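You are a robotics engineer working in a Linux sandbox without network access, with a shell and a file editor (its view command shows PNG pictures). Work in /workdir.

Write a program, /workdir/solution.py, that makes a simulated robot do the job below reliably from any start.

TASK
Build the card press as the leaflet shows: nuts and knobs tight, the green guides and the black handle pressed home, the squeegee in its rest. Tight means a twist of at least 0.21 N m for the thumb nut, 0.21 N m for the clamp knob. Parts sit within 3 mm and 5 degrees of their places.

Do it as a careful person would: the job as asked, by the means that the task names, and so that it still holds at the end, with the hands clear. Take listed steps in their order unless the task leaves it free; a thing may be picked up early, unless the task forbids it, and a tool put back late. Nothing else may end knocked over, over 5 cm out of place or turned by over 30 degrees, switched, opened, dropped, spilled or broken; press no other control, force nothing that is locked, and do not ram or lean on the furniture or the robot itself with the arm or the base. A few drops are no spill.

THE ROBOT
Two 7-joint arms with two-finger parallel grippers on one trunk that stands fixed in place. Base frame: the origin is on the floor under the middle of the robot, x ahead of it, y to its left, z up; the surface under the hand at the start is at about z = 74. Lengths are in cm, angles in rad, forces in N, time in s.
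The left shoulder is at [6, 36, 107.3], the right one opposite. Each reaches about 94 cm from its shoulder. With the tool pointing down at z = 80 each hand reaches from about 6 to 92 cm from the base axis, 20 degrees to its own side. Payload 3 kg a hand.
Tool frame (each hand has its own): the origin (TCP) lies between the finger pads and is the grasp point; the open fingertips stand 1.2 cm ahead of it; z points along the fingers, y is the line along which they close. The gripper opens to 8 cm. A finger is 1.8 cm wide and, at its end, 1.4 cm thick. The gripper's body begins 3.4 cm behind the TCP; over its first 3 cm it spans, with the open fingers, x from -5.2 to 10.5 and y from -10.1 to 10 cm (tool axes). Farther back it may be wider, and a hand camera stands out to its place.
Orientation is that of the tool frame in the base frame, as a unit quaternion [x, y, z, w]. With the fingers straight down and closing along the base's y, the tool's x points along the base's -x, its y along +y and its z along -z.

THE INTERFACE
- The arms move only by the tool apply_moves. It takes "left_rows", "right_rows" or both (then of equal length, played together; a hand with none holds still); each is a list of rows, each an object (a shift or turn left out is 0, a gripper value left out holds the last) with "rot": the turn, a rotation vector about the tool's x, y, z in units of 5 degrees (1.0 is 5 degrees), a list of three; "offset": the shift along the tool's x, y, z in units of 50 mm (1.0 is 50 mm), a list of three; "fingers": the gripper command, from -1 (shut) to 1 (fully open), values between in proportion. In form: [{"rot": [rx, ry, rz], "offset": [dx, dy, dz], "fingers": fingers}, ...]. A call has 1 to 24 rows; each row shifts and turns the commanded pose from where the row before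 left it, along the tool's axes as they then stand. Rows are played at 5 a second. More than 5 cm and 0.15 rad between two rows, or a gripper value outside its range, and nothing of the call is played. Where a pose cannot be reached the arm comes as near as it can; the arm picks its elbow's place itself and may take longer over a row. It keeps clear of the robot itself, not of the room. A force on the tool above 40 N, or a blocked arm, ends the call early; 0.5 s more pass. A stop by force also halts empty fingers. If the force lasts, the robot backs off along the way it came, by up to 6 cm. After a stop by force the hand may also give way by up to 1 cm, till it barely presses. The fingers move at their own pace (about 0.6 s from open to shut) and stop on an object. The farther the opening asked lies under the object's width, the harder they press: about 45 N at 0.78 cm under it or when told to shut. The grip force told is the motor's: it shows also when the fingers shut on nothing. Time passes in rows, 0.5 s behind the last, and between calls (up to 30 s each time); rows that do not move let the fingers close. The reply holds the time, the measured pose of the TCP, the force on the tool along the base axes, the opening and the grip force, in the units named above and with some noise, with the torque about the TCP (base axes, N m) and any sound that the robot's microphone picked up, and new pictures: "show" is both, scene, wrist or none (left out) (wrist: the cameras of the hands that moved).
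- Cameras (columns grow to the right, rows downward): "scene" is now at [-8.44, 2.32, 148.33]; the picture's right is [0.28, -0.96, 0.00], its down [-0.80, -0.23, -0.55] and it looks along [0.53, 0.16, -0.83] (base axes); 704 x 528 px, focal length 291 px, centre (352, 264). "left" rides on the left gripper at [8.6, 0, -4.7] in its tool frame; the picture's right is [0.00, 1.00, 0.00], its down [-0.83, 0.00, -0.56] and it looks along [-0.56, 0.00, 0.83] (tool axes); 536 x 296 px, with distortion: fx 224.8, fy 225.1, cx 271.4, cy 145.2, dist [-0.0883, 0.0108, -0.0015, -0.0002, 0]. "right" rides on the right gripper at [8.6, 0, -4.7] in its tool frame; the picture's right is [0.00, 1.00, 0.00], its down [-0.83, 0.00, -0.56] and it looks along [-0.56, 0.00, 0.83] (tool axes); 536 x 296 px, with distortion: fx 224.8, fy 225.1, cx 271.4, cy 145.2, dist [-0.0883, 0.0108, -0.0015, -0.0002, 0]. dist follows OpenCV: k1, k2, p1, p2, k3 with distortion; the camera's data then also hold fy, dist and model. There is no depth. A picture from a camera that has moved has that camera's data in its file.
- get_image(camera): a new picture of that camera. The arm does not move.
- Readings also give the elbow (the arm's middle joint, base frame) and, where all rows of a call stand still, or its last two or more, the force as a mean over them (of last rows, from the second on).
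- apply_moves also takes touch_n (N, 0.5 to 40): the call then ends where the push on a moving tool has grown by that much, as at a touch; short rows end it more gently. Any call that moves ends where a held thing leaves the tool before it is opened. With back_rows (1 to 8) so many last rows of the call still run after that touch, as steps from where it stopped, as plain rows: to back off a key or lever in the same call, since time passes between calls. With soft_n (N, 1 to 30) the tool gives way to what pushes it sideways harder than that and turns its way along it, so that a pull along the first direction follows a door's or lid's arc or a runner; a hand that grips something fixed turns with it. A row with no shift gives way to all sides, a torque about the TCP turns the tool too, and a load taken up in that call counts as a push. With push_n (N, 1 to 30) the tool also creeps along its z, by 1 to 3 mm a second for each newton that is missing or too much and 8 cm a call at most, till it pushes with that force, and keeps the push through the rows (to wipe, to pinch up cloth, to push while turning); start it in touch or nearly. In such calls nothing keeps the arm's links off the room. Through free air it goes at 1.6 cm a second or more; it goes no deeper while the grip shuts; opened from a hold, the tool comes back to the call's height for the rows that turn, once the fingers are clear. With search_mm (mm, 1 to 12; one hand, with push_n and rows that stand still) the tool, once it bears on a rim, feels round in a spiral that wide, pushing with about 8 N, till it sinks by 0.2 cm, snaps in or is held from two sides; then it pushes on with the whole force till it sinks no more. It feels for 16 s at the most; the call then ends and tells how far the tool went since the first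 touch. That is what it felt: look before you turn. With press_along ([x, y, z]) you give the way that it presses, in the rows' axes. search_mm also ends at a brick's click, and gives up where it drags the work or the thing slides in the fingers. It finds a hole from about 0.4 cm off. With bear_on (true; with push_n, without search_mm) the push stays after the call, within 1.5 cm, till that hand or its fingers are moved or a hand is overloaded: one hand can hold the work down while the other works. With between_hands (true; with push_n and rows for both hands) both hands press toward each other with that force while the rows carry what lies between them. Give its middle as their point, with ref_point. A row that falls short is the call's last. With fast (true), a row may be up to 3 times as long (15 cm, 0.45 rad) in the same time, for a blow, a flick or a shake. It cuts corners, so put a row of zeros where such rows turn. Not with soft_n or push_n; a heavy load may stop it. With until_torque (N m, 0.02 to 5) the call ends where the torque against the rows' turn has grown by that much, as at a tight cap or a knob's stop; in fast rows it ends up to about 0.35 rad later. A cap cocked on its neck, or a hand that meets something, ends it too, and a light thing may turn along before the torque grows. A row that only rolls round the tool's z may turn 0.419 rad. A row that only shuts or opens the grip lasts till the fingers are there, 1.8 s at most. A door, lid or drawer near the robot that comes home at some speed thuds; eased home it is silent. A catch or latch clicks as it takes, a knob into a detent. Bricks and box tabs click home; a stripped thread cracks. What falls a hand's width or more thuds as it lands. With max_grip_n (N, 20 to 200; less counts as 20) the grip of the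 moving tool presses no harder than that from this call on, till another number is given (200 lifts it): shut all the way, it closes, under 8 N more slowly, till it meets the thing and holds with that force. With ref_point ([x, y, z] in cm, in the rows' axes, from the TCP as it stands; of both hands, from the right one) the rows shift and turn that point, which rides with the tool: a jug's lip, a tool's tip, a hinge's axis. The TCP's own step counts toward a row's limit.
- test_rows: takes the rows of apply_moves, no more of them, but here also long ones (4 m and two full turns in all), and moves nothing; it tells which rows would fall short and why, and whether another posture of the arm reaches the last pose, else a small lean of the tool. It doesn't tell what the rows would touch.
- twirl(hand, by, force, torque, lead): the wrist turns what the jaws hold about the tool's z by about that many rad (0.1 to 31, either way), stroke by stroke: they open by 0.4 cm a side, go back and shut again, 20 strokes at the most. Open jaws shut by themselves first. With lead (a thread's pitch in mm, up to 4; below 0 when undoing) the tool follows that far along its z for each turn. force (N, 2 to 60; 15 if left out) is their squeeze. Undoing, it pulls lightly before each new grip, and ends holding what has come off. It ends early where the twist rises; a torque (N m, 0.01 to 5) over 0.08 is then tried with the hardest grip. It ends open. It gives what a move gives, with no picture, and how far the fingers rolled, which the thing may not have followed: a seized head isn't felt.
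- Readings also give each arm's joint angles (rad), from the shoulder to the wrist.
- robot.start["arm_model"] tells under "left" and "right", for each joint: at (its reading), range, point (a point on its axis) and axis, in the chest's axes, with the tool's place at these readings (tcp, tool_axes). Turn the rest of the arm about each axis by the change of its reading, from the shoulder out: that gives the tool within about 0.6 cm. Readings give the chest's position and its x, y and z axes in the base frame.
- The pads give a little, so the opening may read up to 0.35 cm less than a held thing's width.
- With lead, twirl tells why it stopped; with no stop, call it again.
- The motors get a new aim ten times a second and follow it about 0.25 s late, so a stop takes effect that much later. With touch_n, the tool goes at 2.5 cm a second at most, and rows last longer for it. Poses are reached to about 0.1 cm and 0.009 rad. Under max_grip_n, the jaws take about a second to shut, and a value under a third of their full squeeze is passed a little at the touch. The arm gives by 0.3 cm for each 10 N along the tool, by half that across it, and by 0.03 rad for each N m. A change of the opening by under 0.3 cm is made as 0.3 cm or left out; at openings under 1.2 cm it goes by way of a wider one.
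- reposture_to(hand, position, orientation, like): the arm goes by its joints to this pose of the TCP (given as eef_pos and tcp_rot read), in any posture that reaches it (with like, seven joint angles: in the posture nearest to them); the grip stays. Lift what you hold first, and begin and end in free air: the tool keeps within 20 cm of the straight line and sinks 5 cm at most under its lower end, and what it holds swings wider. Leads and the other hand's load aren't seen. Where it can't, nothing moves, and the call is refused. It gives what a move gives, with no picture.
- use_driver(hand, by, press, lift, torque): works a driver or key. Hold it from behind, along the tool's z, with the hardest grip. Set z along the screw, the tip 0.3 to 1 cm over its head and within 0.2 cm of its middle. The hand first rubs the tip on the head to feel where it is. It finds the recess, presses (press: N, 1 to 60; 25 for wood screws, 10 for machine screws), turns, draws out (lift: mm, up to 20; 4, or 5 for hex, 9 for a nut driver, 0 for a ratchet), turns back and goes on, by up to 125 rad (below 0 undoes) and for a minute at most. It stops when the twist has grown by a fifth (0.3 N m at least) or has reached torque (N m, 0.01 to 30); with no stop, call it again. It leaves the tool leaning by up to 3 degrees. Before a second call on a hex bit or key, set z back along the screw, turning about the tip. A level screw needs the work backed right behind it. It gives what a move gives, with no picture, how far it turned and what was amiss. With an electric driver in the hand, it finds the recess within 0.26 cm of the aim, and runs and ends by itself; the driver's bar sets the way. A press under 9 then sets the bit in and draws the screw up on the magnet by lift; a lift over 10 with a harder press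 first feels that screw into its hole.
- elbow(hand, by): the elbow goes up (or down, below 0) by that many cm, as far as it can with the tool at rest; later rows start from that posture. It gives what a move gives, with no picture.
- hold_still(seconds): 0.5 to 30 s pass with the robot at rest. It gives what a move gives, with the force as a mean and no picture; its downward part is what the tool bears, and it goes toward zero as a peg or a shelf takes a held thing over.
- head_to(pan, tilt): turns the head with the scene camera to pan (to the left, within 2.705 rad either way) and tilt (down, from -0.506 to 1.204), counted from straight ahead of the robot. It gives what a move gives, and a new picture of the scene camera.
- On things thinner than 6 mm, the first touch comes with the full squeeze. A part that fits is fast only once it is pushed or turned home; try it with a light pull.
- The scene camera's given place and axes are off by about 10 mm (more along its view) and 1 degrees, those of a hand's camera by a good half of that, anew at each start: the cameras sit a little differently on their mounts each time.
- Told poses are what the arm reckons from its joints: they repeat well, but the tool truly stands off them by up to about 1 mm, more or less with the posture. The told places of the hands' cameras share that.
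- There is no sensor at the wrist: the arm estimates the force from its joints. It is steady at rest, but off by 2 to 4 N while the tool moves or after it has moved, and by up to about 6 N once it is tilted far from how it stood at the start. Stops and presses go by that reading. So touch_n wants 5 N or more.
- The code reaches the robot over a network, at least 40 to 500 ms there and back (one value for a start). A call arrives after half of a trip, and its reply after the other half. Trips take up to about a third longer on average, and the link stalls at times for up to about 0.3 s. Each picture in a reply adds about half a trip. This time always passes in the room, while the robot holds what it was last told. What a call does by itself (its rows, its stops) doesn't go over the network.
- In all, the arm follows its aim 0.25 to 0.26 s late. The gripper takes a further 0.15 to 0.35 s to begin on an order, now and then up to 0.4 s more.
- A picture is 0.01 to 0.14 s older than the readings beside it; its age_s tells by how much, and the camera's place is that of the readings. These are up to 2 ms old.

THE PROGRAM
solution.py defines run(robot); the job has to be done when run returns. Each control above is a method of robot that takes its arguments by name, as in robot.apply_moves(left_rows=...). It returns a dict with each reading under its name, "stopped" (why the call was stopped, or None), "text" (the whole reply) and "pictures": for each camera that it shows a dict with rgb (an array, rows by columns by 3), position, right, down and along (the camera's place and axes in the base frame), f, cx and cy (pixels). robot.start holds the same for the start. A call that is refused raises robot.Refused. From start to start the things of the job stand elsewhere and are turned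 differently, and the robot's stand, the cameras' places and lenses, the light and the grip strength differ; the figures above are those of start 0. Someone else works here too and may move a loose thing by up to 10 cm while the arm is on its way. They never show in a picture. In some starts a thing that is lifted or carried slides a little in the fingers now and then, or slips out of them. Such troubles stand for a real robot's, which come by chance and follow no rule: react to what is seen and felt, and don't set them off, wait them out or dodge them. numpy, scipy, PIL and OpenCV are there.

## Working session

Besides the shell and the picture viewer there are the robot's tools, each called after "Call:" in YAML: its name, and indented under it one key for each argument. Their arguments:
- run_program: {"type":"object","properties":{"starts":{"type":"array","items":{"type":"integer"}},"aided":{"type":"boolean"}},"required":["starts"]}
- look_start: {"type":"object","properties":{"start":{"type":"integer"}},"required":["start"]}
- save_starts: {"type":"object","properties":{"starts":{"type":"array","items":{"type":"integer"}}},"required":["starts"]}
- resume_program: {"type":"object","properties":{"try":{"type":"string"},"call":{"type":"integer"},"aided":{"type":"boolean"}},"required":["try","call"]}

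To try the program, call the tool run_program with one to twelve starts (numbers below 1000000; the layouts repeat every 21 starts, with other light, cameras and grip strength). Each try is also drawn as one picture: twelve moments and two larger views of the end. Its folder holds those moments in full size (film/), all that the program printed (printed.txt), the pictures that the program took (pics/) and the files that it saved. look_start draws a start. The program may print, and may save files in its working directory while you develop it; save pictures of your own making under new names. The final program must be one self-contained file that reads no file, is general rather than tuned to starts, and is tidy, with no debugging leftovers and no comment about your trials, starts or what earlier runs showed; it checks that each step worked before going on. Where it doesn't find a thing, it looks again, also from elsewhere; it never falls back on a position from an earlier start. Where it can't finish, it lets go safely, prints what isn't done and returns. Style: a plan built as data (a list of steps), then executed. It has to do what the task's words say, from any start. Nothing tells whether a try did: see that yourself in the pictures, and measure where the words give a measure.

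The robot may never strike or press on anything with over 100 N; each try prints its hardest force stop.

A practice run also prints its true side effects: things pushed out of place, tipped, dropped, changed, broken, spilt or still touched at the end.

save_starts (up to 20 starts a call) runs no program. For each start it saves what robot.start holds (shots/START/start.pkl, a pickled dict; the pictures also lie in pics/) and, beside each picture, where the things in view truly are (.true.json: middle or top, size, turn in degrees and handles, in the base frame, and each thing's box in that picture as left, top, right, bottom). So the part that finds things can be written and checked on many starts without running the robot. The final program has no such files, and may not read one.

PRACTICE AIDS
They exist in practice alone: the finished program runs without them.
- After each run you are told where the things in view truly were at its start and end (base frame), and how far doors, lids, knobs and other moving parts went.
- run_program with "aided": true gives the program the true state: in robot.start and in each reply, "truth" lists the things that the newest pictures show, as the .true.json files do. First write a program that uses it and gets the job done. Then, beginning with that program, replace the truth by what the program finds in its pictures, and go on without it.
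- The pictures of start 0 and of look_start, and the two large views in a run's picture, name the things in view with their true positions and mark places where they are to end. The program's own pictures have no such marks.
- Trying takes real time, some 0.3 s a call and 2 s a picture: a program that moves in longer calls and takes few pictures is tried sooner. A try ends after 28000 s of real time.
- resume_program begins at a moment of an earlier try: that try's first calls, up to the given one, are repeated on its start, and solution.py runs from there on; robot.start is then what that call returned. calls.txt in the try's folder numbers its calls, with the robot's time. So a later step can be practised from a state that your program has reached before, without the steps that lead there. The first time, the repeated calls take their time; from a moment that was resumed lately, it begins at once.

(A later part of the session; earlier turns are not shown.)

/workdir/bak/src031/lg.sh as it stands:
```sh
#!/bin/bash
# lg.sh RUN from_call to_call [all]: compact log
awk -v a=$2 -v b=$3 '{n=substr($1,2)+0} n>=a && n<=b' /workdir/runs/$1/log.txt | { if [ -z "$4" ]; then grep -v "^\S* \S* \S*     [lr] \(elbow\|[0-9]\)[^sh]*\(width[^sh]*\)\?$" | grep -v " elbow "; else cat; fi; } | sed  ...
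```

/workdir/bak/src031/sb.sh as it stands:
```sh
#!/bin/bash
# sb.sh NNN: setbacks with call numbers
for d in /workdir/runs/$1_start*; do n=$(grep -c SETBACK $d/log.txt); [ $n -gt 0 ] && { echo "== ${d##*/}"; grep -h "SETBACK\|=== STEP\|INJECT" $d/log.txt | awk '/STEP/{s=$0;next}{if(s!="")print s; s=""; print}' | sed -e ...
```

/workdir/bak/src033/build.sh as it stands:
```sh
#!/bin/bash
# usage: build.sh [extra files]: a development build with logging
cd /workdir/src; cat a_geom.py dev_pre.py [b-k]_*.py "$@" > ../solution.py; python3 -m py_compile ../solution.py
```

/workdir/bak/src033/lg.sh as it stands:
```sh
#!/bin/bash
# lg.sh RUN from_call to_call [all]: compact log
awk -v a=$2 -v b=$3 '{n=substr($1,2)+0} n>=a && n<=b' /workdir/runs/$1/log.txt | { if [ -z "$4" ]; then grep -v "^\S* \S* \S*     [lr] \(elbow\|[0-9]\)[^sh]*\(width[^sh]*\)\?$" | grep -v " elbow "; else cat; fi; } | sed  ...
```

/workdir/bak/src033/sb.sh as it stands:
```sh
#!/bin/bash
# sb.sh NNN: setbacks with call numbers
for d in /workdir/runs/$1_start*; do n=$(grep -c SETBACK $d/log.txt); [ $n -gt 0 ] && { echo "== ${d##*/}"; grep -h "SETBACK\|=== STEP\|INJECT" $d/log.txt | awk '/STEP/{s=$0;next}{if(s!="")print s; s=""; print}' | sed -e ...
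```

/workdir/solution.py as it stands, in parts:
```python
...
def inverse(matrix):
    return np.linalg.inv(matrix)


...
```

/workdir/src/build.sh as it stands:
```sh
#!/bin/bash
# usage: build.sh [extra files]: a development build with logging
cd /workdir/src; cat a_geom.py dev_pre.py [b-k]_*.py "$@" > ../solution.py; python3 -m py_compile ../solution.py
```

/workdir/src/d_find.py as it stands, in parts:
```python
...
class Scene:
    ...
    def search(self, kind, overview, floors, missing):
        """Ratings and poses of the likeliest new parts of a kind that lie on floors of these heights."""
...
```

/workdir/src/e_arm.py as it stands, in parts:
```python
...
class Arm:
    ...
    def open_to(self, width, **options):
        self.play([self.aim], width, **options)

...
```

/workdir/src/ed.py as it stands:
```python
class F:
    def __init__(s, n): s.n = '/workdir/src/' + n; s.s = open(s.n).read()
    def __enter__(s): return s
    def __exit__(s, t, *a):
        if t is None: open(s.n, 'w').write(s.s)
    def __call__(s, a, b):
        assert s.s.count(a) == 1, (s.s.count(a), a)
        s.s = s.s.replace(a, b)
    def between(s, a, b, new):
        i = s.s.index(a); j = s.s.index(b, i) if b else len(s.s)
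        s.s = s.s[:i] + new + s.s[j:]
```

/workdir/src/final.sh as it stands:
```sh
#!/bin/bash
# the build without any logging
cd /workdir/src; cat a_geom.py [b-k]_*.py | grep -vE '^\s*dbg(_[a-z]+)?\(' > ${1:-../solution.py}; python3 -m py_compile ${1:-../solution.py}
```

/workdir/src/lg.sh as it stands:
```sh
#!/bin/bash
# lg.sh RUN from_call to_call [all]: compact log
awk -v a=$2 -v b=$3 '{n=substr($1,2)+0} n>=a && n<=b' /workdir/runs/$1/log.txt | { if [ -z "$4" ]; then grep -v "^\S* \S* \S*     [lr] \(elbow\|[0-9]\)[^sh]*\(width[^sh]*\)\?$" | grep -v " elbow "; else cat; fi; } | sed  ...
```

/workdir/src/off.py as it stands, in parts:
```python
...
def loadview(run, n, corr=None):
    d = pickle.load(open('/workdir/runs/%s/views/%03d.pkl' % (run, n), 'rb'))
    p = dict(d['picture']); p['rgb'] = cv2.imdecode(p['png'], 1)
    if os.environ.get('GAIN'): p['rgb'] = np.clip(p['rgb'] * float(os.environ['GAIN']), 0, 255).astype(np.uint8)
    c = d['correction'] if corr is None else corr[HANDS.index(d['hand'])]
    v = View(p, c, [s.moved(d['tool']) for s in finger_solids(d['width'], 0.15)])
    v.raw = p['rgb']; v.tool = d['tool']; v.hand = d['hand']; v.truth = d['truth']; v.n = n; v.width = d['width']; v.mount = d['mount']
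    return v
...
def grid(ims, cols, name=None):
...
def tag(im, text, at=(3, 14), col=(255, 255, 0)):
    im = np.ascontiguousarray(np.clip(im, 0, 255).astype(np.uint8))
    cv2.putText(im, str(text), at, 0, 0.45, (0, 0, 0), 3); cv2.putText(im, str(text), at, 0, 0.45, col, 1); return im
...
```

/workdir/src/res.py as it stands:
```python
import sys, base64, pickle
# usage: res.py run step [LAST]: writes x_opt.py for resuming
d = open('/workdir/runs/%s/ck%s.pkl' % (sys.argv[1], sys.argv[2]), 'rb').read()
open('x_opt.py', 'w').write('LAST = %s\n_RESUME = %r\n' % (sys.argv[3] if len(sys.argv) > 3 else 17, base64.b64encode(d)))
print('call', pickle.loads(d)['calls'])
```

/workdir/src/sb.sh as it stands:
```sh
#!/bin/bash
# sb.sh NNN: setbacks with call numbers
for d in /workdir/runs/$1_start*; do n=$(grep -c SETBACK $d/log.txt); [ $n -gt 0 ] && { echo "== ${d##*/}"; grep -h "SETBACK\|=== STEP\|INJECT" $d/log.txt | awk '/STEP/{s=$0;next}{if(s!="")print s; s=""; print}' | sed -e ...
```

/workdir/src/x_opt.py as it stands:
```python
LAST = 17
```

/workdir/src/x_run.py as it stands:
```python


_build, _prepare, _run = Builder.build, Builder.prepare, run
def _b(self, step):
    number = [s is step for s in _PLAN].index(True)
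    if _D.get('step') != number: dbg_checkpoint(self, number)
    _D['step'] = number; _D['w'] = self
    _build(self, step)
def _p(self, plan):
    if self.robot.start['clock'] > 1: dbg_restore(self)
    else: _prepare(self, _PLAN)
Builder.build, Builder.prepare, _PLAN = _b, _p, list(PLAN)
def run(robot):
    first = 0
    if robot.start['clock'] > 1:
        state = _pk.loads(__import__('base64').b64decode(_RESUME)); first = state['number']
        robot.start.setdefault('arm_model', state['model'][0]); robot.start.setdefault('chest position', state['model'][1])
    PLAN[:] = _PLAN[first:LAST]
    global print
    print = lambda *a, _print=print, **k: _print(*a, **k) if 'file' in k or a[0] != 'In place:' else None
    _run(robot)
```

```bash
cd /workdir/src; ./sb.sh 034; grep -n "rough \|drag " ../runs/034_start407/log.txt | cut -c1-200; grep -h "passed its limit" ../runs/034_start413/log.txt | cut -c1-260; W=170 ./lg.sh 034_start407 92 135
```

```text
== 034_start407
618 # 15 handle|640 right hand did not get there: out of reach|
== 034_start410
87 # 1 block|92 block is not where it was
194 # 4 cover|207 DROP|
== 034_start411
532 # 16 squeegee|552 squeegee does not go in|558 DROP|644 squeegee is not where it was|694 squeegee is not in the fingers|
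1:[0 0 2] rough base 0.78 [66.5 23.5 76.9] tilt 0.0/0 yaw -2.0
134:[94 233 495] rough block 15.11 right 4.37 [ 88.56 -10.07  75.67] tilt 30.0/-170 yaw -170.0
[550 1770 2433]     l 21 {'touch_n': 29}  [35.57 27.85 82.74] e [ 0.09 -0.07  1.84] [-0.3 -0.1  0.2] F [ 0. -0.  3.] T [0.01 0.07 0.01] w 0.99 0 J69/-7/-62 heard: snap stops so far: 1, the hardest at 49 N stopped in row 9 (left hand): the force on the tool pas
94 measure block 0.76 [0.62 0.77] [ 90.77 -10.07 74.94] tilt 0.0/44 yaw -19.0 moved [ 0.01 0.03 -0.01] mid [ 90.77 -10.07 74.94]
94 plan block [ 90.77 -10.07 74.94] tilt 0.0/44 yaw -19.0 -> left cost inf direct inf grasp [-0. 0. -0.5] off 180 w 2.4 tooltilt 180 yaw 161
94 rough block 15.11 right 4.37 [ 88.56 -10.07 75.67] tilt 30.0/-170 yaw -170.0
96 measure block 0.74 [0.72 0.67 0.69] [ 90.79 -10.09 74.94] tilt 0.0/-20 yaw 161.1 moved [ 0.02 -0.02 0. ] mid [ 90.79 -10.09 74.94]
96 follow [ 0.02 -0.01 0. 0. 0. 0.07] 0.69
98 r 6 {'touch_n': 8} [ 88.53 -10.1 75.66] e [-0.05 -0.01 -0.02] [-0.1 -0.1 0.1] F [-2. -1. 2.] w 5.81 0 J18/80/-1
100 rest [-2.22 0.39 0.97] tilt 0.0/-30 yaw 150.9
103 grip block [0.09 0.1 0.09] [1.63 0.36 1.74] change [ 0.06 -0.02 0. ] [-0. -0.1 0. ]
104 r 6 {'touch_n': 7} [ 72.49 -13.07 76.57] e [ 0.01 -0.07 0.01] [0.2 0.1 0.1] F [-0. -1. 0.] w 2.37 27 J27/60/-20
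106 miss block [ -7.22 -44.46 -2.05 0. 0. -89.07] [79.0, 12.5, 77.9]
106 plan block [ 71.71 -10.95 75.82] tilt 0.0/111 yaw 90.9 -> left cost 2.0 direct 0.6 grasp [-0.09 0. 0.49] off 10 w 2.4 tooltilt 10 yaw -89
112 measure block 0.72 [0.68 0.67] [ 70.79 -10.29 75.87] tilt 0.0/-59 yaw 121.2 moved [-0.93 0.66 0.05] mid [ 70.79 -10.29 75.87]
112 plan block [ 70.79 -10.29 75.87] tilt 0.0/-59 yaw 121.2 -> left cost 1.3 direct 0.6 grasp [-0.09 0. 0.49] off 10 w 2.4 tooltilt 10 yaw -59
114 measure block 0.73 [0.67 0.66 0.71] [ 70.79 -10.29 75.85] tilt 0.0/-57 yaw 121.2 moved [ 0. -0. -0.02] mid [ 70.79 -10.29 75.85]
114 follow [-0. -0. -0.02 0. -0. -0.02] 0.71
116 l 6 {'touch_n': 8} [ 70.74 -10.25 76.37] e [-0.01 -0.03 0.03] [ 0.1 0.2 -0.3] F [1. 0. 2.] w 3.85 0 J34/66/2
119 grip block [0.89 0.89 0.28] [0.01 0.01 0.53] change [-0.02 -0.02 0.01] [ 0. 0.4 -0.1]
121 grip block [0.89 0.89 0.29] [-0. 0.01 0.53] change [-0.01 0. 0. ] [0. 0. 0.]
121 track [0.74 0.74] [ 0.02 0.01 -0.01 0. -0. -0.03]
123 l 20 {'touch_n': 9} [78.96 33.53 78.41] e [0.1 0.02 0.03] [-0. -0.2 0.1] F [0. 2. 2.] w 2.41 27 J12/51/-12
123 inserted [-0.11 -0.02 0.03 0.01 0.2 0.06]
129 track [0.8 0.8] [-0.03 -0.03 0.01 0. -0. -0.03]
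129 measure block 0.76 [0.66 0.76] [79.02 33.51 77.85] tilt 0.0/-83 yaw 0.1 moved [-0.04 -0.03 -0.04] mid [79.02 33.51 77.85]
129 miss block [ 0.09 0.04 -0.02 0. 0. 0.12] [79.1, 33.5, 77.9]
129 RESULT block [ 0.1 -0.02 0. 0.12]
129 memory 351
129 === STEP 2 beam
129 plan beam [63.38 52.93 75.78] tilt 0.0/-155 yaw 171.2 -> left cost 2.6 direct 0.0 grasp [0. 0. 1.7] off 0 w 4.0 tooltilt 0 yaw 81
129 miss beam [-14.27 29.94 -2.1 -0. -0. 171.26] [64.5, 52.8, 77.1]
129 plan beam [63.38 52.93 75.78] tilt 0.0/-155 yaw 171.2 -> left cost 2.6 direct 0.0 grasp [0. 0. 1.7] off 0 w 4.0 tooltilt 0 yaw 81
133 measure beam 0.65 [0.56 0.66] [63.38 52.99 75.82] tilt 0.0/117 yaw 171.1 moved [0. 0.06 0.03] mid [64.47 52.82 77.02]
133 plan beam [63.38 52.99 75.82] tilt 0.0/117 yaw 171.1 -> left cost 2.6 direct 0.0 grasp [0. 0. 1.7] off 0 w 4.0 tooltilt 0 yaw 81
135 measure beam 0.63 [0.54 0.66 0.56] [63.37 53.01 75.82] tilt 0.0/157 yaw 171.1 moved [-0.01 0.02 0. ] mid [64.46 52.84 77.02]
135 follow [ 0.02 -0.02 0. -0. 0. -0.01] 0.56
```

```bash
cd /workdir/src; python3 res.py 034_start407 1 2; ./build.sh x_run.py x_opt.py; W=175 ./lg.sh 034_start411 532 780 | grep -v " track \| memory\| follow\| miss " | head -70
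```

```text
call 88
532 measure handle 0.67 [0.64 0.59] [35.47 13.06 80.95] tilt 0.0/75 yaw -119.2 moved [ 0.02 0.03 -0.02] mid [35.47 13.06 80.25]
532 RESULT handle [ 0.08 -0.01 0. 0. ]
532 === STEP 16 squeegee
532 plan squeegee [25.51 45.48 77.47] tilt 0.0/-123 yaw 13.2 -> left cost 10.6 direct 2.7 grasp [ 0. -3.3 1.12] off 30 w 1.6 tooltilt 30 yaw 103
532 plan squeegee [25.51 45.48 77.47] tilt 0.0/-123 yaw 13.2 -> left cost 10.6 direct 2.7 grasp [ 0. -3.3 1.12] off 30 w 1.6 tooltilt 30 yaw 103
537 measure squeegee 0.63 [0.57 0.54] [25.5 45.45 77.53] tilt 0.0/-4 yaw 13.3 moved [-0.01 -0.03 0.06] mid [25.5 45.45 76.75]
537 plan squeegee [25.5 45.45 77.53] tilt 0.0/-4 yaw 13.3 -> left cost 10.7 direct 2.7 grasp [ 0. -3.3 1.12] off 30 w 1.6 tooltilt 30 yaw 103
539 measure squeegee 0.63 [0.57 0.56 0.44] [25.49 45.47 77.52] tilt 0.0/-12 yaw 13.2 moved [-0.01 0.02 -0. ] mid [25.49 45.47 76.75]
541 l 6 {'touch_n': 8} [24.73 48.7 78.68] e [-0.01 0.02 0.04] [0. 0.3 0.1] F [ 2. -1. 3.] w 2.99 0 J-30/4/-12
544 grip squeegee [0.54 0.73 0.73] [2.24 0.03 2.49] change [-0.06 0.03 -0.17] [-0. -3.3 -0. ]
548 grip squeegee [0.71 0.8 0.8 ] [2.23 0.03 2.46] change [-0.01 -0. -0.03] [ 0.1 0.6 -0.2]
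550 l 6 {'touch_n': 9} [30.35 9.76 81.92] e [ 0.02 -0.02 0.42] [ 0.8 0.1 -0. ] F [-0. -0. 6.] w 1.58 35 J7/20/46 stop6: touch
550 inserted [-0.02 0. 0.47 -0.85 -0.05 -0.01]
551 l 5 {'push_n': 10, 'search_mm': 3, 'press_along': [-0.5513657478971755, -0.0032496605765545694, 0.834257305483102]} [30.54 10.24 81.89] e [ 0.19 0.48 -0.03] [-1.4 1.3 1.7]
551 searched [-0.1 -0.45 0.36 0.59 -1.35 1.63]
552 l 3 {'touch_n': 9} [30.53 10.2 81.89] e [0.2 0.42 0.39] [-0.2 0.5 0.1] F [-3. 0. 7.] w 1.58 35 J7/19/45 stop3: touch
552 SETBACK the squeegee does not go in
555 l 24 [37.86 39.12 83.08] e [12.51 -9.1 0.79] [10.4 16.7 36.6] F [ 2. -2. 0.] w 1.58 35 J68/-25/-98 left hand out of reach, approached as far as the arm can: row 19 (row 19
558 l 18 [28. 48.12 82.81] e [ 3.2 -0.48 1.41] [ 2.5 -8.1 -13.5] F [ 2. -1. 1.] w 0.0 27 J78/10/-115 stop16: the held thing left the tool
558 SETBACK the left hand did not get there: stop16: the held thing left the tool
584 l reposture_to {'position': [46.0, 35.99, 107.3], 'orientation': [0, 1, 0, 0], 'like': [0.23353, 0.28798, 0.122, 1.74777, -0.03892, 1.10811, 0.36809]} [ 45.98 35.93 107.3 
600 found squeegee 1 0.52 [26.71 45.43 76.08] tilt 109.1/145 yaw 178.7; 0.23 [29.47 43.42 77.78] tilt 45.6/-42 yaw 160.1; 0.17 [27.66 41.29 75.97] tilt 102.0/-121 yaw 13.0;
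604 measure squeegee 0.45 [0.55 0.57] [26.69 45.49 76.07] tilt 106.8/145 yaw -176.4 moved [-0.02 0.06 -0.01] mid [27.3 45.07 76.29]
604 plan squeegee [26.69 45.49 76.07] tilt 106.8/145 yaw -176.4 -> left cost 35.7 direct inf grasp [ 0.35 3.91 -0.78] off 90 w 5.5 tooltilt 49 yaw 38
604 plan squeegee [26.69 45.49 76.07] tilt 106.8/145 yaw -176.4 -> left cost 35.7 direct inf grasp [ 0.35 3.91 -0.78] off 90 w 5.5 tooltilt 49 yaw 38
609 measure squeegee 0.52 [0.61 0.7 ] [26.72 45.44 76.14] tilt 108.6/145 yaw 179.1 moved [ 0.03 -0.06 0.07] mid [27.33 45.01 76.39]
609 plan squeegee [26.72 45.44 76.14] tilt 108.6/145 yaw 179.1 -> left cost 35.9 direct inf grasp [ 0.35 3.91 -0.78] off 90 w 5.5 tooltilt 50 yaw 36
612 measure squeegee 0.47 [0.48 0.6 0.61] [26.72 45.5 76.09] tilt 108.7/145 yaw 178.2 moved [-0.01 0.07 -0.05] mid [27.32 45.08 76.34]
614 l 6 {'touch_n': 8} [29.17 48.38 77.4 ] e [ 0. 0.01 -0.03] [-0.2 -0.1 0.1] F [1. 0. 2.] w 6.8 0 J-14/24/-24
617 grip squeegee [0.54 0.54 0.23] [1.65 0.81 3.54] change [-0.02 0.03 -0. ] [-0.2 0.1 -0.1]
617 rest [0.35 0.79 4.95] tilt 90.0/90 yaw -179.7
619 grip squeegee [0.52 0.49 0.48] [1.64 0.81 3.55] change [-0.02 0. 0.01] [-0. -0.2 -0.2]
620 l 6 {'touch_n': 7} [49.51 44.97 83.89] e [-0.01 -0.06 0.1 ] [-0.1 0.2 0.3] F [0. 1. 1.] w 5.51 35 J-11/11/-5 stop6: touch
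622 plan squeegee [50.37 45.07 79.86] tilt 90.0/31 yaw 120.6 -> left cost 10.2 direct 4.2 grasp [ 0. -0.19 1.23] off 40 w 1.6 tooltilt 50 yaw -149
626 measure squeegee 0.38 [0.36 0.5 ] [50.4 44.98 80. ] tilt 90.0/27 yaw 116.9 moved [ 0.04 -0.08 0.13] mid [49.71 44.63 80. ]
626 plan squeegee [50.4 44.98 80. ] tilt 90.0/27 yaw 116.9 -> left cost 10.2 direct 4.2 grasp [ 0. -0.19 1.23] off 40 w 1.6 tooltilt 50 yaw -153
628 measure squeegee 0.4 [0.48 0.28 0.8 ] [50.36 45.12 79.95] tilt 90.0/30 yaw 120.0 moved [-0.04 0.14 -0.05] mid [49.69 44.73 79.95]
630 l 6 {'touch_n': 8} [51.43 45.74 80.11] e [ 0. 0.01 -0.03] [ 0.2 -0. -0.2] F [0. 1. 3.] w 2.99 0 J-13/40/-4
633 grip squeegee [0.8 0.8 0.57] [-0.67 0.05 1.05] change [-0. 0.04 0. ] [ 0.1 0. -0.1]
636 grip squeegee [0.36 0.46 0.46] [-0.65 0.23 1.05] change [0.02 0.18 0. ] [ 0.2 -0. -0.1]
638 l 6 {'touch_n': 9} [29.68 12.8 81.85] e [-0.01 0.01 0.01] [-0. -0.2 -0.1] F [ 1. -0. 2.] w 1.58 35 J38/14/16
638 inserted [ 0.01 -0.01 0.02 0.05 0.18 -0.05]
644 measure squeegee 0.18 [0.11 0.14] [29.07 13.51 78.81] tilt 47.1/-1 yaw -179.3 moved [-0.84 0.53 -1.82] mid [28.51 13.52 78.28]
644 SETBACK the squeegee is not where it was
681 found squeegee 1 0.69 [29.72 16.46 81.71] tilt 0.0/172 yaw -0.3; 0.07 [30.49 19.86 80.28] tilt 126.1/94 yaw 154.9;
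681 plan squeegee [29.72 16.46 81.71] tilt 0.0/172 yaw -0.3 -> right cost 2.0 direct 0.0 grasp [0. 3. 1.2] off 0 w 1.6 tooltilt 0 yaw 90
681 plan squeegee [29.72 16.46 81.71] tilt 0.0/172 yaw -0.3 -> right cost 0.0 direct 0.0 grasp [0. 0. 1.3] off 0 w 1.6 tooltilt 0 yaw 90
687 measure squeegee 0.6 [0.37 0.76] [29.77 16.41 81.7 ] tilt 1.0/-177 yaw -0.1 moved [ 0.05 -0.05 -0.01] mid [29.78 16.41 80.93]
687 plan squeegee [29.77 16.41 81.7 ] tilt 1.0/-177 yaw -0.1 -> right cost 0.0 direct 0.0 grasp [0. 0. 1.3] off 0 w 1.6 tooltilt 1 yaw 90
689 measure squeegee 0.6 [0.36 0.7 0.56] [29.73 16.41 81.71] tilt 0.0/-129 yaw -0.3 moved [-0.04 0. 0.01] mid [29.73 16.41 80.94]
691 r 6 {'touch_n': 8} [29.72 16.38 82.98] e [-0.01 -0.03 -0.03] [-0.2 -0.2 0.1] F [ 1. -0. 2.] w 2.99 0 J58/27/8
693 r 3 [29.73 16.35 86. ] e [ 0. -0.06 -0.01] [-0.2 -0.2 -0.3] F [0. 0. 0.] w 0.0 27 J57/23/8 stop3: the held thing left the tool
694 SETBACK the squeegee is not in the fingers
732 found squeegee 1 0.50 [29.55 16.21 81.72] tilt 0.0/159 yaw -1.4; 0.20 [29.75 12.38 81.95] tilt 7.8/144 yaw 179.3; 0.07 [29.84 17.02 78.51] tilt 89.7/-94 yaw -3.9;
738 measure squeegee 0.63 [0.74 0.47] [29.56 16.14 81.67] tilt 0.0/-135 yaw 0.0 moved [ 0.01 -0.07 -0.05] mid [29.56 16.14 80.89]
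738 plan squeegee [29.56 16.14 81.67] tilt 0.0/-135 yaw 0.0 -> right cost 3.5 direct 1.5 grasp [0. 3. 1.2] off 0 w 1.6 tooltilt 0 yaw 90
738 plan squeegee [29.56 16.14 81.67] tilt 0.0/-135 yaw 0.0 -> right cost 0.0 direct 0.0 grasp [0. 0. 1.3] off 0 w 1.6 tooltilt 0 yaw 90
743 measure squeegee 0.6 [0.3 0.73] [29.68 16.19 81.71] tilt 0.0/68 yaw 0.3 moved [0.12 0.05 0.04] mid [29.68 16.19 80.93]
743 plan squeegee [29.68 16.19 81.71] tilt 0.0/68 yaw 0.3 -> right cost 0.0 direct 0.0 grasp [0. 0. 1.3] off 0 w 1.6 tooltilt 0 yaw 90
745 measure squeegee 0.61 [0.34 0.74 0.52] [29.64 16.19 81.67] tilt 0.0/-149 yaw -0.1 moved [-0.04 0.01 -0.03] mid [29.64 16.19 80.9 ]
747 r 6 {'touch_n': 8} [29.68 16.21 82.96] e [ 0.04 0.02 -0.01] [ 0.2 0. -0. ] F [ 1. -0. 2.] w 3.02 0 J41/29/24
750 grip squeegee [0.7 0.71 0.71] [-0.03 0.03 1.29] change [-0.05 -0. -0. ] [0.2 0.4 0.1]
752 grip squeegee [0.71 0.76 0.74] [-0.06 0.04 1.28] change [-0.02 0. -0. ] [-0.2 0.7 -0. ]
754 r 6 {'touch_n': 9} [30.44 13.06 81.94] e [-0.01 0.09 0.05] [ 0. -0.1 -0.2] F [ 2. -1. 2.] w 1.58 35 J38/27/24
754 inserted [-0.01 0.09 0.04 0.02 -0.1 -0.16]
760 measure squeegee 0.76 [0.5 0.84] [30.43 12.9 80.59] tilt 0.0/-128 yaw -0.3 moved [ 0.03 -0.25 -0.07] mid [30.43 12.9 79.81]
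760 RESULT squeegee [ 0.14 -0.02 0. 0.3 ]
```

Call:
resume_program:
  try: "033_start407"
  call: 94
  aided: true

```text
start 407: the program ran to its end; ended at 564 s after 136 calls; force stops 0; side effects: none; picture: runs/035_start407/film.png
truly, at the start (base frame, cm): bearing block middle [71.5, 3.0, 75.9], turned -90.0 degrees; bearing cover middle [51.9, -14.9, 75.3], turned -143.0 degrees; bearing block middle [90.8, -10.0, 75.0], turned 71.0 degrees; bearing cover middle [64.2, -18.0, 75.3], turned 109.0 degrees; hinge beam middle [64.5, 52.8, 77.1], turned 81.0 degrees; small screen middle [82.6, 58.1, 76.3], turned -38.0 degrees; clamp bar middle [81.0, -6.0, 75.3], turned -90.0 degrees; card squeegee middle [52.1, 49.5, 77.6], turned 84.0 degrees; thumb nut middle [76.0, -1.8, 75.6], turned 178.0 degrees; thumb nut middle [63.0, -0.5, 75.6], turned -90.0 degrees; clamp knob middle [74.6, -26.5, 74.9], turned -56.0 degrees; clamp knob middle [68.9, -24.9, 74.9], turned -147.0 degrees; screen guide middle [62.5, 4.7, 76.0], turned -84.0 degrees; screen guide middle [69.5, -4.2, 76.0], turned 120.0 degrees; screen guide middle [60.7, -11.8, 76.0], turned -155.0 degrees; screen guide middle [55.3, -24.7, 75.1], turned -138.0 degrees
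truly, at the end (base frame, cm): bearing block middle [79.0, 12.6, 77.9], turned -90.0 degrees; bearing cover middle [51.9, -14.9, 75.3], turned -143.0 degrees; bearing block middle [78.9, 33.5, 77.9], turned 90.0 degrees; bearing cover middle [64.2, -18.0, 75.3], turned 109.0 degrees; hinge beam middle [64.5, 52.8, 77.1], turned 81.0 degrees; small screen middle [82.6, 58.1, 76.3], turned -38.0 degrees; clamp bar middle [81.0, -6.0, 75.3], turned -90.0 degrees; card squeegee middle [52.1, 49.5, 77.6], turned 84.0 degrees; thumb nut middle [76.0, -1.8, 75.6], turned 178.0 degrees; thumb nut middle [63.0, -0.5, 75.6], turned -90.0 degrees; clamp knob middle [74.6, -26.5, 74.9], turned -56.0 degrees; clamp knob middle [68.9, -24.9, 74.9], turned -147.0 degrees; screen guide middle [62.5, 4.7, 76.0], turned -84.0 degrees; screen guide middle [69.5, -4.2, 76.0], turned 120.0 degrees; screen guide middle [60.7, -11.8, 76.0], turned -155.0 degrees; screen guide middle [55.3, -24.7, 75.1], turned -138.0 degrees
Setback: the block is not where it was
Setback: the fingers could not get at the block
The card press is built.
```

```bash
cd /workdir/src; export OMP_NUM_THREADS=1 OPENBLAS_NUM_THREADS=1; grep -n "^SQUEEGEE\|^BASE\|^HOLDER\|^RACK" -A4 b_model.py | cut -c1-170; awk '{n=substr($1,2)+0} (n>=543 && n<=553)||(n>=632&&n<=644)' ../runs/034_start411/log.txt | grep " v[0-9]\|^.63[89]\|^.64[0]" | cut -c1-150; cat off.py | head -40
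```

```text
23:BASE = Shape([box((-14.5, 14.5), (-13.5, 13.5), (-1.8, 0)), *slot([-13, 0, 0]),
24-              *(pin([x, 10.5 * side, 0], 0.39, top) for x, top in ((8.4, 3.15), (12.6, 4.4)) for side in SIDES)],
25-             [rim(hole, 0.44) for hole in GUIDE_HOLES], spacing=0.6)
26-TABLE = box((-19.5, 70), (-85, 85), (TABLE_TOP - 3, TABLE_TOP))
27-MAT = box((-16.5, 16.5), (-43, 43), (TABLE_TOP, MAT_TOP))
28:RACK = box((-13.9, -11.1), (-39.3, -18.7), (MAT_TOP, MAT_TOP + 1.45))
29:HOLDER = slot([-13.5, 29, MAT_TOP])
30-LEAFLET = Solid([[[0, y, 0], [15.2, y, 26.2], [15.2, y, 0]] for y in (-21.2, 21.2)])
31-
32-BLOCK = Shape([box((-3.18, 3.18), (-1.18, 1.18), (-0.97, -0.1)),
33-               box((-3.18, -0.56), (-1.18, 1.18), (-0.1, 0.97)),
--
56:SQUEEGEE = Shape([Solid([oblong((-w, w), (-4.95, 4.95), z) for z, w in ((-2, 0.76), (1.95, 0.76))]),
57-                  box((-0.3, 0.3), (-4.95, 4.95), (-3.5, -2))], spacing=0.35)
58-
59-
60-# ---------------------------------------------------------------- the hand, in the tool's frame
[544 1680 2325]     l 1  v172 [24.75 48.66 81.7 ] e [ 0.02 -0.02  0.06] [ 0.1  0.2 -0.4] F [ 1. -0. -2.] T [ 0.13  0.06 -0.15] w 1.58 35 J-31/-6/-13
[548 1689 2335]     l 1  v173 [30.28  9.78 83.77] e [-0.01  0.04 -0.01] [ 0.   0.  -0.1] F [-0.  1.  0.] T [ 0.02 -0.24  0.  ] w 1.58 35 J5/16/49
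[553 1711 2389]     l 1  v174 [30.49 10.21 81.88] e [-0.04  0.01 -0.01] [ 0.1 -0.2 -0.1] F [-5.  1. 11.] T [0.19 0.18 0.26] w 1.58 35 J7/19/45
[633 1892 2580]     l 1  v204 [51.43 45.74 83.16] e [-0.    0.01  0.03] [ 0.2 -0.1 -0.2] F [ 0. -0. -1.] T [ 0.09 -0.01 -0.02] w 1.58 35 J-13/36/-3
[636 1899 2589]     l 1  v205 [30.24 12.94 84.17] e [-0.13  0.1   0.02] [-0.2  0.2 -0.4] F [-1. -0.  1.] T [ 0.   -0.16 -0.05] w 1.58 34 J37/10/16
[638 1902 2592]     l 6 {'touch_n': 9}  [29.68 12.8  81.85] e [-0.01  0.01  0.01] [-0.  -0.2 -0.1] F [ 1. -0.  2.] T [-0.07  0.08  0.08] w 1.58 35 J38
[638 1902 2592] inserted [ 0.01 -0.01  0.02  0.05  0.18 -0.05]
[639 1903 2593]     l 1 {'width': 2.58}  [29.69 12.8  81.85] e [-0.    0.01  0.01] [-0.  -0.2 -0.1] F [ 1. -0.  2.] T [-0.05  0.09  0.09] w 2.59 0 J38
[640 1904 2594]     l 3   [29.67 12.82 84.79] e [-0.03  0.03 -0.05] [-0.2 -0.2 -0.1] F [1. 0. 1.] T [-0.04 -0.18 -0.01] w 2.59 0 J37/9/17
[642 1908 2596]     l 1  v206 [32.62 14.14 89.33] e [ 0.    0.04 -0.02] [ 0.1 -0.   0. ] F [-0.  0.  0.] T [ 0.03 -0.11 -0.01] w 7.99 0 J37/-12/1
[644 1913 2599]     l 1  v207 [30.32 12.71 89.77] e [-0.04 -0.01 -0.01] [-0.1  0.1 -0.3] F [ 0. -1. -1.] T [ 0.32 -0.03  0.02] w 7.99 0 J22/-13/23
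import os, sys, pickle, glob, json
os.environ['OFFLINE']='1'
sys.path.insert(0,'/workdir')
from solution import *
def loadview(run, n, corr=None):
    d = pickle.load(open('/workdir/runs/%s/views/%03d.pkl' % (run, n), 'rb'))
    p = dict(d['picture']); p['rgb'] = cv2.imdecode(p['png'], 1)
    if os.environ.get('GAIN'): p['rgb'] = np.clip(p['rgb'] * float(os.environ['GAIN']), 0, 255).astype(np.uint8)
    c = d['correction'] if corr is None else corr[HANDS.index(d['hand'])]
    v = View(p, c, [s.moved(d['tool']) for s in finger_solids(d['width'], 0.15)])
    v.raw = p['rgb']; v.tool = d['tool']; v.hand = d['hand']; v.truth = d['truth']; v.n = n; v.width = d['width']; v.mount = d['mount']
    return v
def loadrun(run):
    base, corr = pickle.load(open('/workdir/runs/%s/base.pkl' % run, 'rb'))[:2]
    n = len(glob.glob('/workdir/runs/%s/views/*.pkl' % run))
    if os.path.exists('/workdir/runs/%s/ck0.pkl' % run): n = 33; base = pickle.load(open('/workdir/runs/%s/ck0.pkl' % run, 'rb'))['base']
    return base, corr, [loadview(run, k, corr) for k in range(n)]
def grid(ims, cols, name=None):
    h = max(i.shape[0] for i in ims); w = max(i.shape[1] for i in ims)
    rows = -(-len(ims) // cols); out = np.zeros((rows * h, cols * w, 3), np.uint8)
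    for k, i in enumerate(ims):
        i = np.clip(i, 0, 255).astype(np.uint8)
        if i.ndim == 2: i = np.dstack([i] * 3)
        out[k // cols * h:k // cols * h + i.shape[0], k % cols * w:k % cols * w + i.shape[1]] = i
    if name: cv2.imwrite('/workdir/v/%s.png' % name, out[..., ::-1])
    return out
def tag(im, text, at=(3, 14), col=(255, 255, 0)):
    im = np.ascontiguousarray(np.clip(im, 0, 255).astype(np.uint8))
    cv2.putText(im, str(text), at, 0, 0.45, (0, 0, 0), 3); cv2.putText(im, str(text), at, 0, 0.45, col, 1); return im
def draw(im, view, shape, at, s=1, col=(255, 0, 255), origin=(0, 0)):
    index = shape.seen_from(carry(inverse(at), view.eye))
    pts = carry(at, shape.points[index]); pts = pts[view.shows(pts)] if len(pts) else pts
    for x, y in (view.project(pts) - origin + 0.5) * s:
        cv2.circle(im, (int(x), int(y)), 0 if s < 3 else 1, col, -1)
    return im
def crop(view, shape, at, size=200, col=(255, 0, 255), more=()):
    px = view.project(carry(at, shape.corners)); c = (px.min(0) + px.max(0)) / 2; r = int(max((px.max(0) - px.min(0)).max() * 0.7, 12))
    o = c.astype(int) - r; s = size / (2 * r)
    im = cv2.warpAffine(view.raw, np.array([[s, 0, (0.5 - o[0]) * s - .5], [0, s, (0.5 - o[1]) * s - .5]]), (size, size), flags=cv2.INTER_CUBIC)
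    for sh, a, cl in [(shape, at, col), *more]: draw(im, view, sh, a, s, cl, o)
```

```bash
cd /workdir/src; export OMP_NUM_THREADS=1 OPENBLAS_NUM_THREADS=1; grep -n "^def slot" -A6 b_model.py; cat > t34.py <<'E'
from t14 import *
ims=[]
for n in (173,174,205,206,207):
    v=loadview('034_start411',n); ims.append(tag(v.raw,n))
    print(n,[(t['centre'],t.get('tilt')) for t in v.truth if 'squee' in str(t.get('name',t))][:1] if v.truth else None)
grid(ims,2,'a')
E
python3 t34.py
```

```text
16:def slot(at):
17-    """The four walls of a stand for the squeegee."""
18-    walls = [box((0.41 * side, 0.88 * side), (-5.58, 5.58), (0, 1.28)) for side in SIDES]
19-    walls += [box((-0.41, 0.41), (5.12 * side, 5.58 * side), (0, 1.28)) for side in SIDES]
20-    return [wall.moved(pose(at)) for wall in walls]
21-
22-
173 [([30.3, 13.2, 82.0], 3)]
174 [([30.5, 13.8, 80.5], 8)]
205 [([30.3, 16.8, 83.4], 3)]
206 [([29.7, 16.4, 80.9], 0)]
207 [([29.7, 16.4, 80.9], 0)]
```

View /workdir/v/a.png

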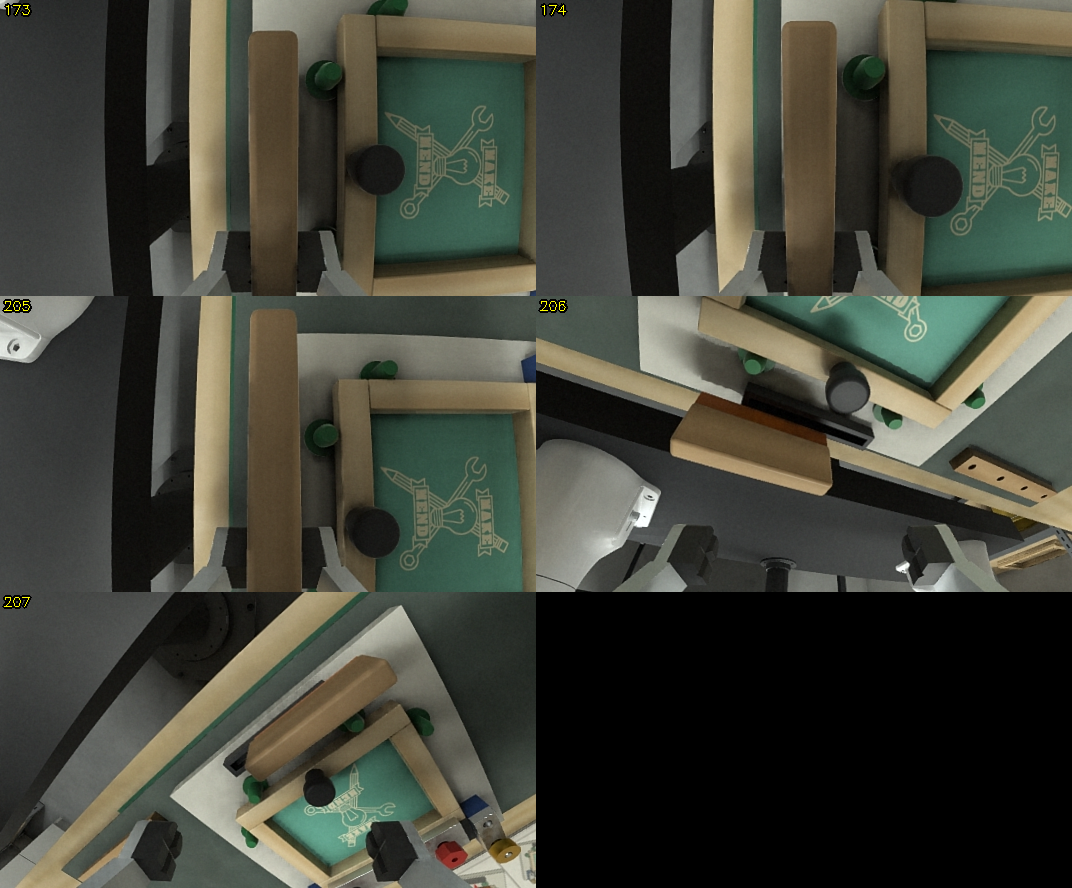

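```bash
cd /workdir/src; cat > t35.py <<'E'
import glob,re,collections,numpy as np
D=collections.defaultdict(list)
for f in sorted(glob.glob('/workdir/runs/0[23]*/log.txt')):
    last=None; pend=None
    for l in open(f):
        m=re.search(r'^\[(\d+).*\] grip (\w+) \[([^\]]*)\]',l)
        if ' follow ' in l: last=None
        if m:
            s=list(map(float,m[3].split())); s=s[int(np.argmax(np.add(s,[.15,0,0])))]
            if last is not None and last>=0.33:
                pend=[round(s/last,2),last,s,f.split('/')[3],m[1],'?']; D[m[2]].append(pend)
            last=s
        if pend and ('RESULT' in l or 'SETBACK' in l or ' rest ' in l or ' plan ' in l):
            pend[-1]=l.split('] ',1)[1].strip()[:44] if ' plan ' not in l else 'setdown'; pend=None
for k,v in D.items():
    v=[x for x in v if x[-1]!='setdown']; v.sort()
    print(k,len(v),'ratio pct',np.percentile([x[0] for x in v],[2,10,50]).round(2),'score pct',np.percentile([x[2] for x in v],[2,10,50]).round(2))
    for x in v[:3]: print('    ',*x)
E
python3 t35.py
```

```text
block 77 ratio pct [0.91 0.97 1.04] score pct [0.63 0.74 0.8 ]
     0.89 0.74 0.66 034_start416 103 RESULT block [ 0.08 -0.02  0.    0.11]
     0.9 0.67 0.6 020_start21 107 RESULT block [ 0.05 -0.04  0.    0.41]
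     0.91 0.76 0.69 031_start336 105 RESULT block [0.06 0.01 0.   0.54]
beam 38 ratio pct [0.96 1.01 1.12] score pct [0.57 0.63 0.72]
     0.93 0.6 0.56 026_start169 125 RESULT beam [0.15 0.02 1.14 0.46]
     0.97 0.72 0.7 026_start181 127 RESULT beam [0.1  0.   1.16 0.19]
     1.0 0.63 0.63 020_start23 125 RESULT beam [ 0.16 -0.02  0.8   0.08]
cover 77 ratio pct [0.74 0.82 0.93] score pct [0.52 0.55 0.65]
     0.7 0.77 0.54 026_start124 162 RESULT cover [0.06 0.05 0.   0.15]
     0.73 0.73 0.53 031_start340 144 RESULT cover [0.08 0.03 0.   0.22]
     0.75 0.71 0.53 026_start189 210 RESULT cover [ 0.04 -0.04  0.    0.22]
nut 74 ratio pct [0.8  0.85 0.96] score pct [0.59 0.62 0.72]
     0.79 0.76 0.6 026_start124 183 RESULT nut [0.02 0.06 0.   0.  ]
     0.8 0.76 0.61 031_start355 235 RESULT nut [0.04 0.03 0.   0.  ]
     0.81 0.78 0.63 026_start111 354 RESULT nut [0.04 0.04 0.   0.  ]
guide 148 ratio pct [0.92 0.97 1.18] score pct [0.6  0.63 0.72]
     0.86 0.71 0.61 034_start414 266 RESULT guide [ 0.   -0.04  0.45  0.  ]
     0.89 0.71 0.63 034_start411 341 RESULT guide [0.02 0.01 0.04 0.  ]
     0.9 0.73 0.66 020_start30 265 RESULT guide [ 0.01 -0.01  0.3   0.  ]
screen 38 ratio pct [0.76 0.86 0.95] score pct [0.54 0.69 0.77]
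     0.73 0.75 0.55 026_start137 448 RESULT screen [0.07 0.03 0.   0.12]
     0.77 0.81 0.62 031_start317 461 RESULT screen [ 0.12 -0.02  0.    0.2 ]
     0.8 0.86 0.69 034_start416 439 RESULT screen [ 0.1  -0.01  0.    0.02]
bar 39 ratio pct [0.74 0.78 0.95] score pct [0.49 0.51 0.65]
     0.72 0.67 0.48 034_start415 487 RESULT bar [0.18 0.05 0.   0.22]
     0.75 0.71 0.53 020_start27 427 RESULT bar [0.09 0.09 0.   0.33]
     0.76 0.66 0.5 026_start26 547 RESULT bar [0.17 0.04 0.   0.28]
knob 80 ratio pct [0.84 0.89 0.99] score pct [0.56 0.61 0.72]
     0.69 0.8 0.55 020_start22 607 RESULT knob [ 0.03 -0.04  0.    0.  ]
     0.83 0.84 0.7 031_start337 579 RESULT knob [0.13 0.01 0.   0.  ]
     0.84 0.81 0.68 026_start26 569 RESULT knob [0.17 0.   0.   0.  ]
handle 38 ratio pct [0.59 0.68 0.88] score pct [0.37 0.47 0.6 ]
     0.45 0.74 0.33 031_start317 583 SETBACK the handle has shifted in the finger
     0.64 0.59 0.38 020_start21 622 RESULT handle [0.11 0.   0.   0.  ]
     0.67 0.72 0.48 034_start412 577 RESULT handle [ 0.14 -0.01  2.95  0.  ]
squeegee 39 ratio pct [0.72 0.85 0.97] score pct [0.48 0.54 0.62]
     0.45 0.8 0.36 034_start411 636 SETBACK the squeegee is not where it was
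     0.8 0.65 0.52 031_start336 631 RESULT squeegee [0.21 0.02 2.74 0.37]
     0.8 0.69 0.55 020_start21 649 RESULT squeegee [0.15 0.02 2.27 0.16]
```

```bash
cd /workdir/src; python3 - <<'E'
from ed import F
with F('h_skill.py') as r:
    r('''        arm.grip = inverse(arm.pose) @ part.pose
        arm.open_to(0, max_grip_n=200)''','''        arm.grip, arm.grip_score = inverse(arm.pose) @ part.pose, 0
        arm.open_to(0, max_grip_n=200)''')
    r('''        """See how the held part sits in the fingers. Gives the view, or None if that does not show it."""''',
      '''        """See how the held part sits in the fingers. Gives the view, or None if the part fits it badly, or
        much worse than it fitted the one before."""''')
    r('''        if scores[best] < 0.33:
            return None
        arm.grip = inverse(arm.pose) @ fits[best]
''','''        if scores[best] < max(0.33, 0.6 * arm.grip_score):
            return None
        arm.grip, arm.grip_score = inverse(arm.pose) @ fits[best], scores[best]
''')
with F('e_arm.py') as r:
    r('''        self.snaps = 0
''','''        self.snaps = self.grip_score = 0
''')
E
./final.sh; grep -c dbg ../solution.py; awk 'length>120' ../solution.py | wc -l; wc -l ../solution.py; diff ../bak/solution_033.py ../solution.py; cp ../solution.py ../bak/solution_036.py; rm -rf ../bak/src036; cp -r . ../bak/src036; cat endoff.py; head -3 ../v/e27.txt
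```

```text
0
0
2050 ../solution.py
1107c1107
<         self.snaps = 0
---
>         self.snaps = self.grip_score = 0
1615c1615
<     draw it out of a cramped spot. Ways that have been tried count against a shift."""
---
>     draw it out of a cramped spot or in from afar. Ways that have been tried count against a shift."""
1622c1622,1623
<         return (sum(bumps) + 9 * off_table + 0.02 * abs(shift @ part.pose[:3, part.kind.lengthwise])
---
>         far = 4 * ramp(min(length(middle + shift - arm.shoulder) for arm in arms), 88, 100)
>         return (sum(bumps) + 9 * off_table + far + 0.02 * abs(shift @ part.pose[:3, part.kind.lengthwise])
1627c1628
<                       for yaw in range(0, 360, 30) for pitch in (-25, 0, 25)])
---
>                       for yaw in range(0, 360, 30) for pitch in (-45, -25, 0, 25, 45)])
1827c1828
<         arm.grip = inverse(arm.pose) @ part.pose
---
>         arm.grip, arm.grip_score = inverse(arm.pose) @ part.pose, 0
1833c1834,1835
<         """See how the held part sits in the fingers. Gives the view, or None if that does not show it."""
---
>         """See how the held part sits in the fingers. Gives the view, or None if the part fits it badly, or
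>         much worse than it fitted the one before."""
1842c1844
<         if scores[best] < 0.33:
---
>         if scores[best] < max(0.33, 0.6 * arm.grip_score):
1844c1846
<         arm.grip = inverse(arm.pose) @ fits[best]
---
>         arm.grip, arm.grip_score = inverse(arm.pose) @ fits[best], scores[best]
# offsets of the reported true end places in the base's frame (base from guides + nuts)
import sys, numpy as np
N=dict(b=[(10.5,10.5),(10.5,-10.5)],c=[(10.5,10.5),(10.5,-10.5)],beam=[(8.1,0)],scr=[(-0.9,0)],bar=[(7.9,0)],sq=[(-13,0)],n=[(12.6,10.5),(12.6,-10.5)],k=[(7.9,5.5),(7.9,-5.5)],g=[(-5.5,9.8),(-9.7,5.5),(-9.7,-5.5),(-5.5,-9.8)],h=[(-7.9,0)])
for line in open(sys.argv[1]):
    w=line.split(); s=w[0]; P=[]
    for t in w[1:]:
        if t in N: name=t
        else: P.append((name,np.array(t.split(','),float)))
    o=[p for n,p in P if n=='scr'][0]+[0.9,0]
    M=[(n,np.array(min(N[n],key=lambda q:np.linalg.norm(o+q-p))),p) for n,p in P]
    a=np.array([q for n,q,p in M if n in 'gn']); b=np.array([p for n,q,p in M if n in 'gn'])
    ac,bc=a-a.mean(0),b-b.mean(0); th=np.arctan2((ac[:,0]*bc[:,1]-ac[:,1]*bc[:,0]).sum(),(ac*bc).sum())
    R=np.array([[np.cos(th),-np.sin(th)],[np.sin(th),np.cos(th)]]); t=b.mean(0)-R@a.mean(0)
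    D={}
    for n,q,p in M: D[n]=max(D.get(n,0),10*np.linalg.norm(R.T@(p-t)-q))
    print(s,'base',t.round(2),'%.1f deg'%np.degrees(th),' '.join('%s %.1f'%kv for kv in D.items()),'| worst %.1f mm'%max(D.values()))
317 b 53.9,2.4 53.9,23.4 c 53.9,23.4 54.0,2.4 beam 51.5,12.8 scr 42.4,13.0 bar 51.3,12.7 sq 30.5,13.0 n 56.0,23.5 56.0,2.5 k 51.3,7.3 51.3,18.3 g 37.9,22.8 33.7,18.5 37.9,3.2 33.7,7.5
318 b 58.8,23.3 58.9,2.4 c 58.8,2.4 59.0,23.4 beam 56.5,12.8 scr 47.6,12.9 bar 56.3,12.7 sq 35.3,13.0 n 61.0,23.4 60.9,2.4 k 56.3,18.3 56.3,7.3 g 38.7,18.5 42.8,3.1 38.7,7.5 42.9,22.7
322 b 58.9,12.5 58.9,33.5 c 58.9,12.4 59.0,33.5 beam 56.5,22.9 scr 47.5,22.9 bar 56.3,22.8 sq 35.4,23.0 n 61.0,12.4 61.0,33.4 k 56.3,17.4 56.3,28.4 g 42.9,13.1 38.7,28.5 42.9,32.7 38.7,17.5
```

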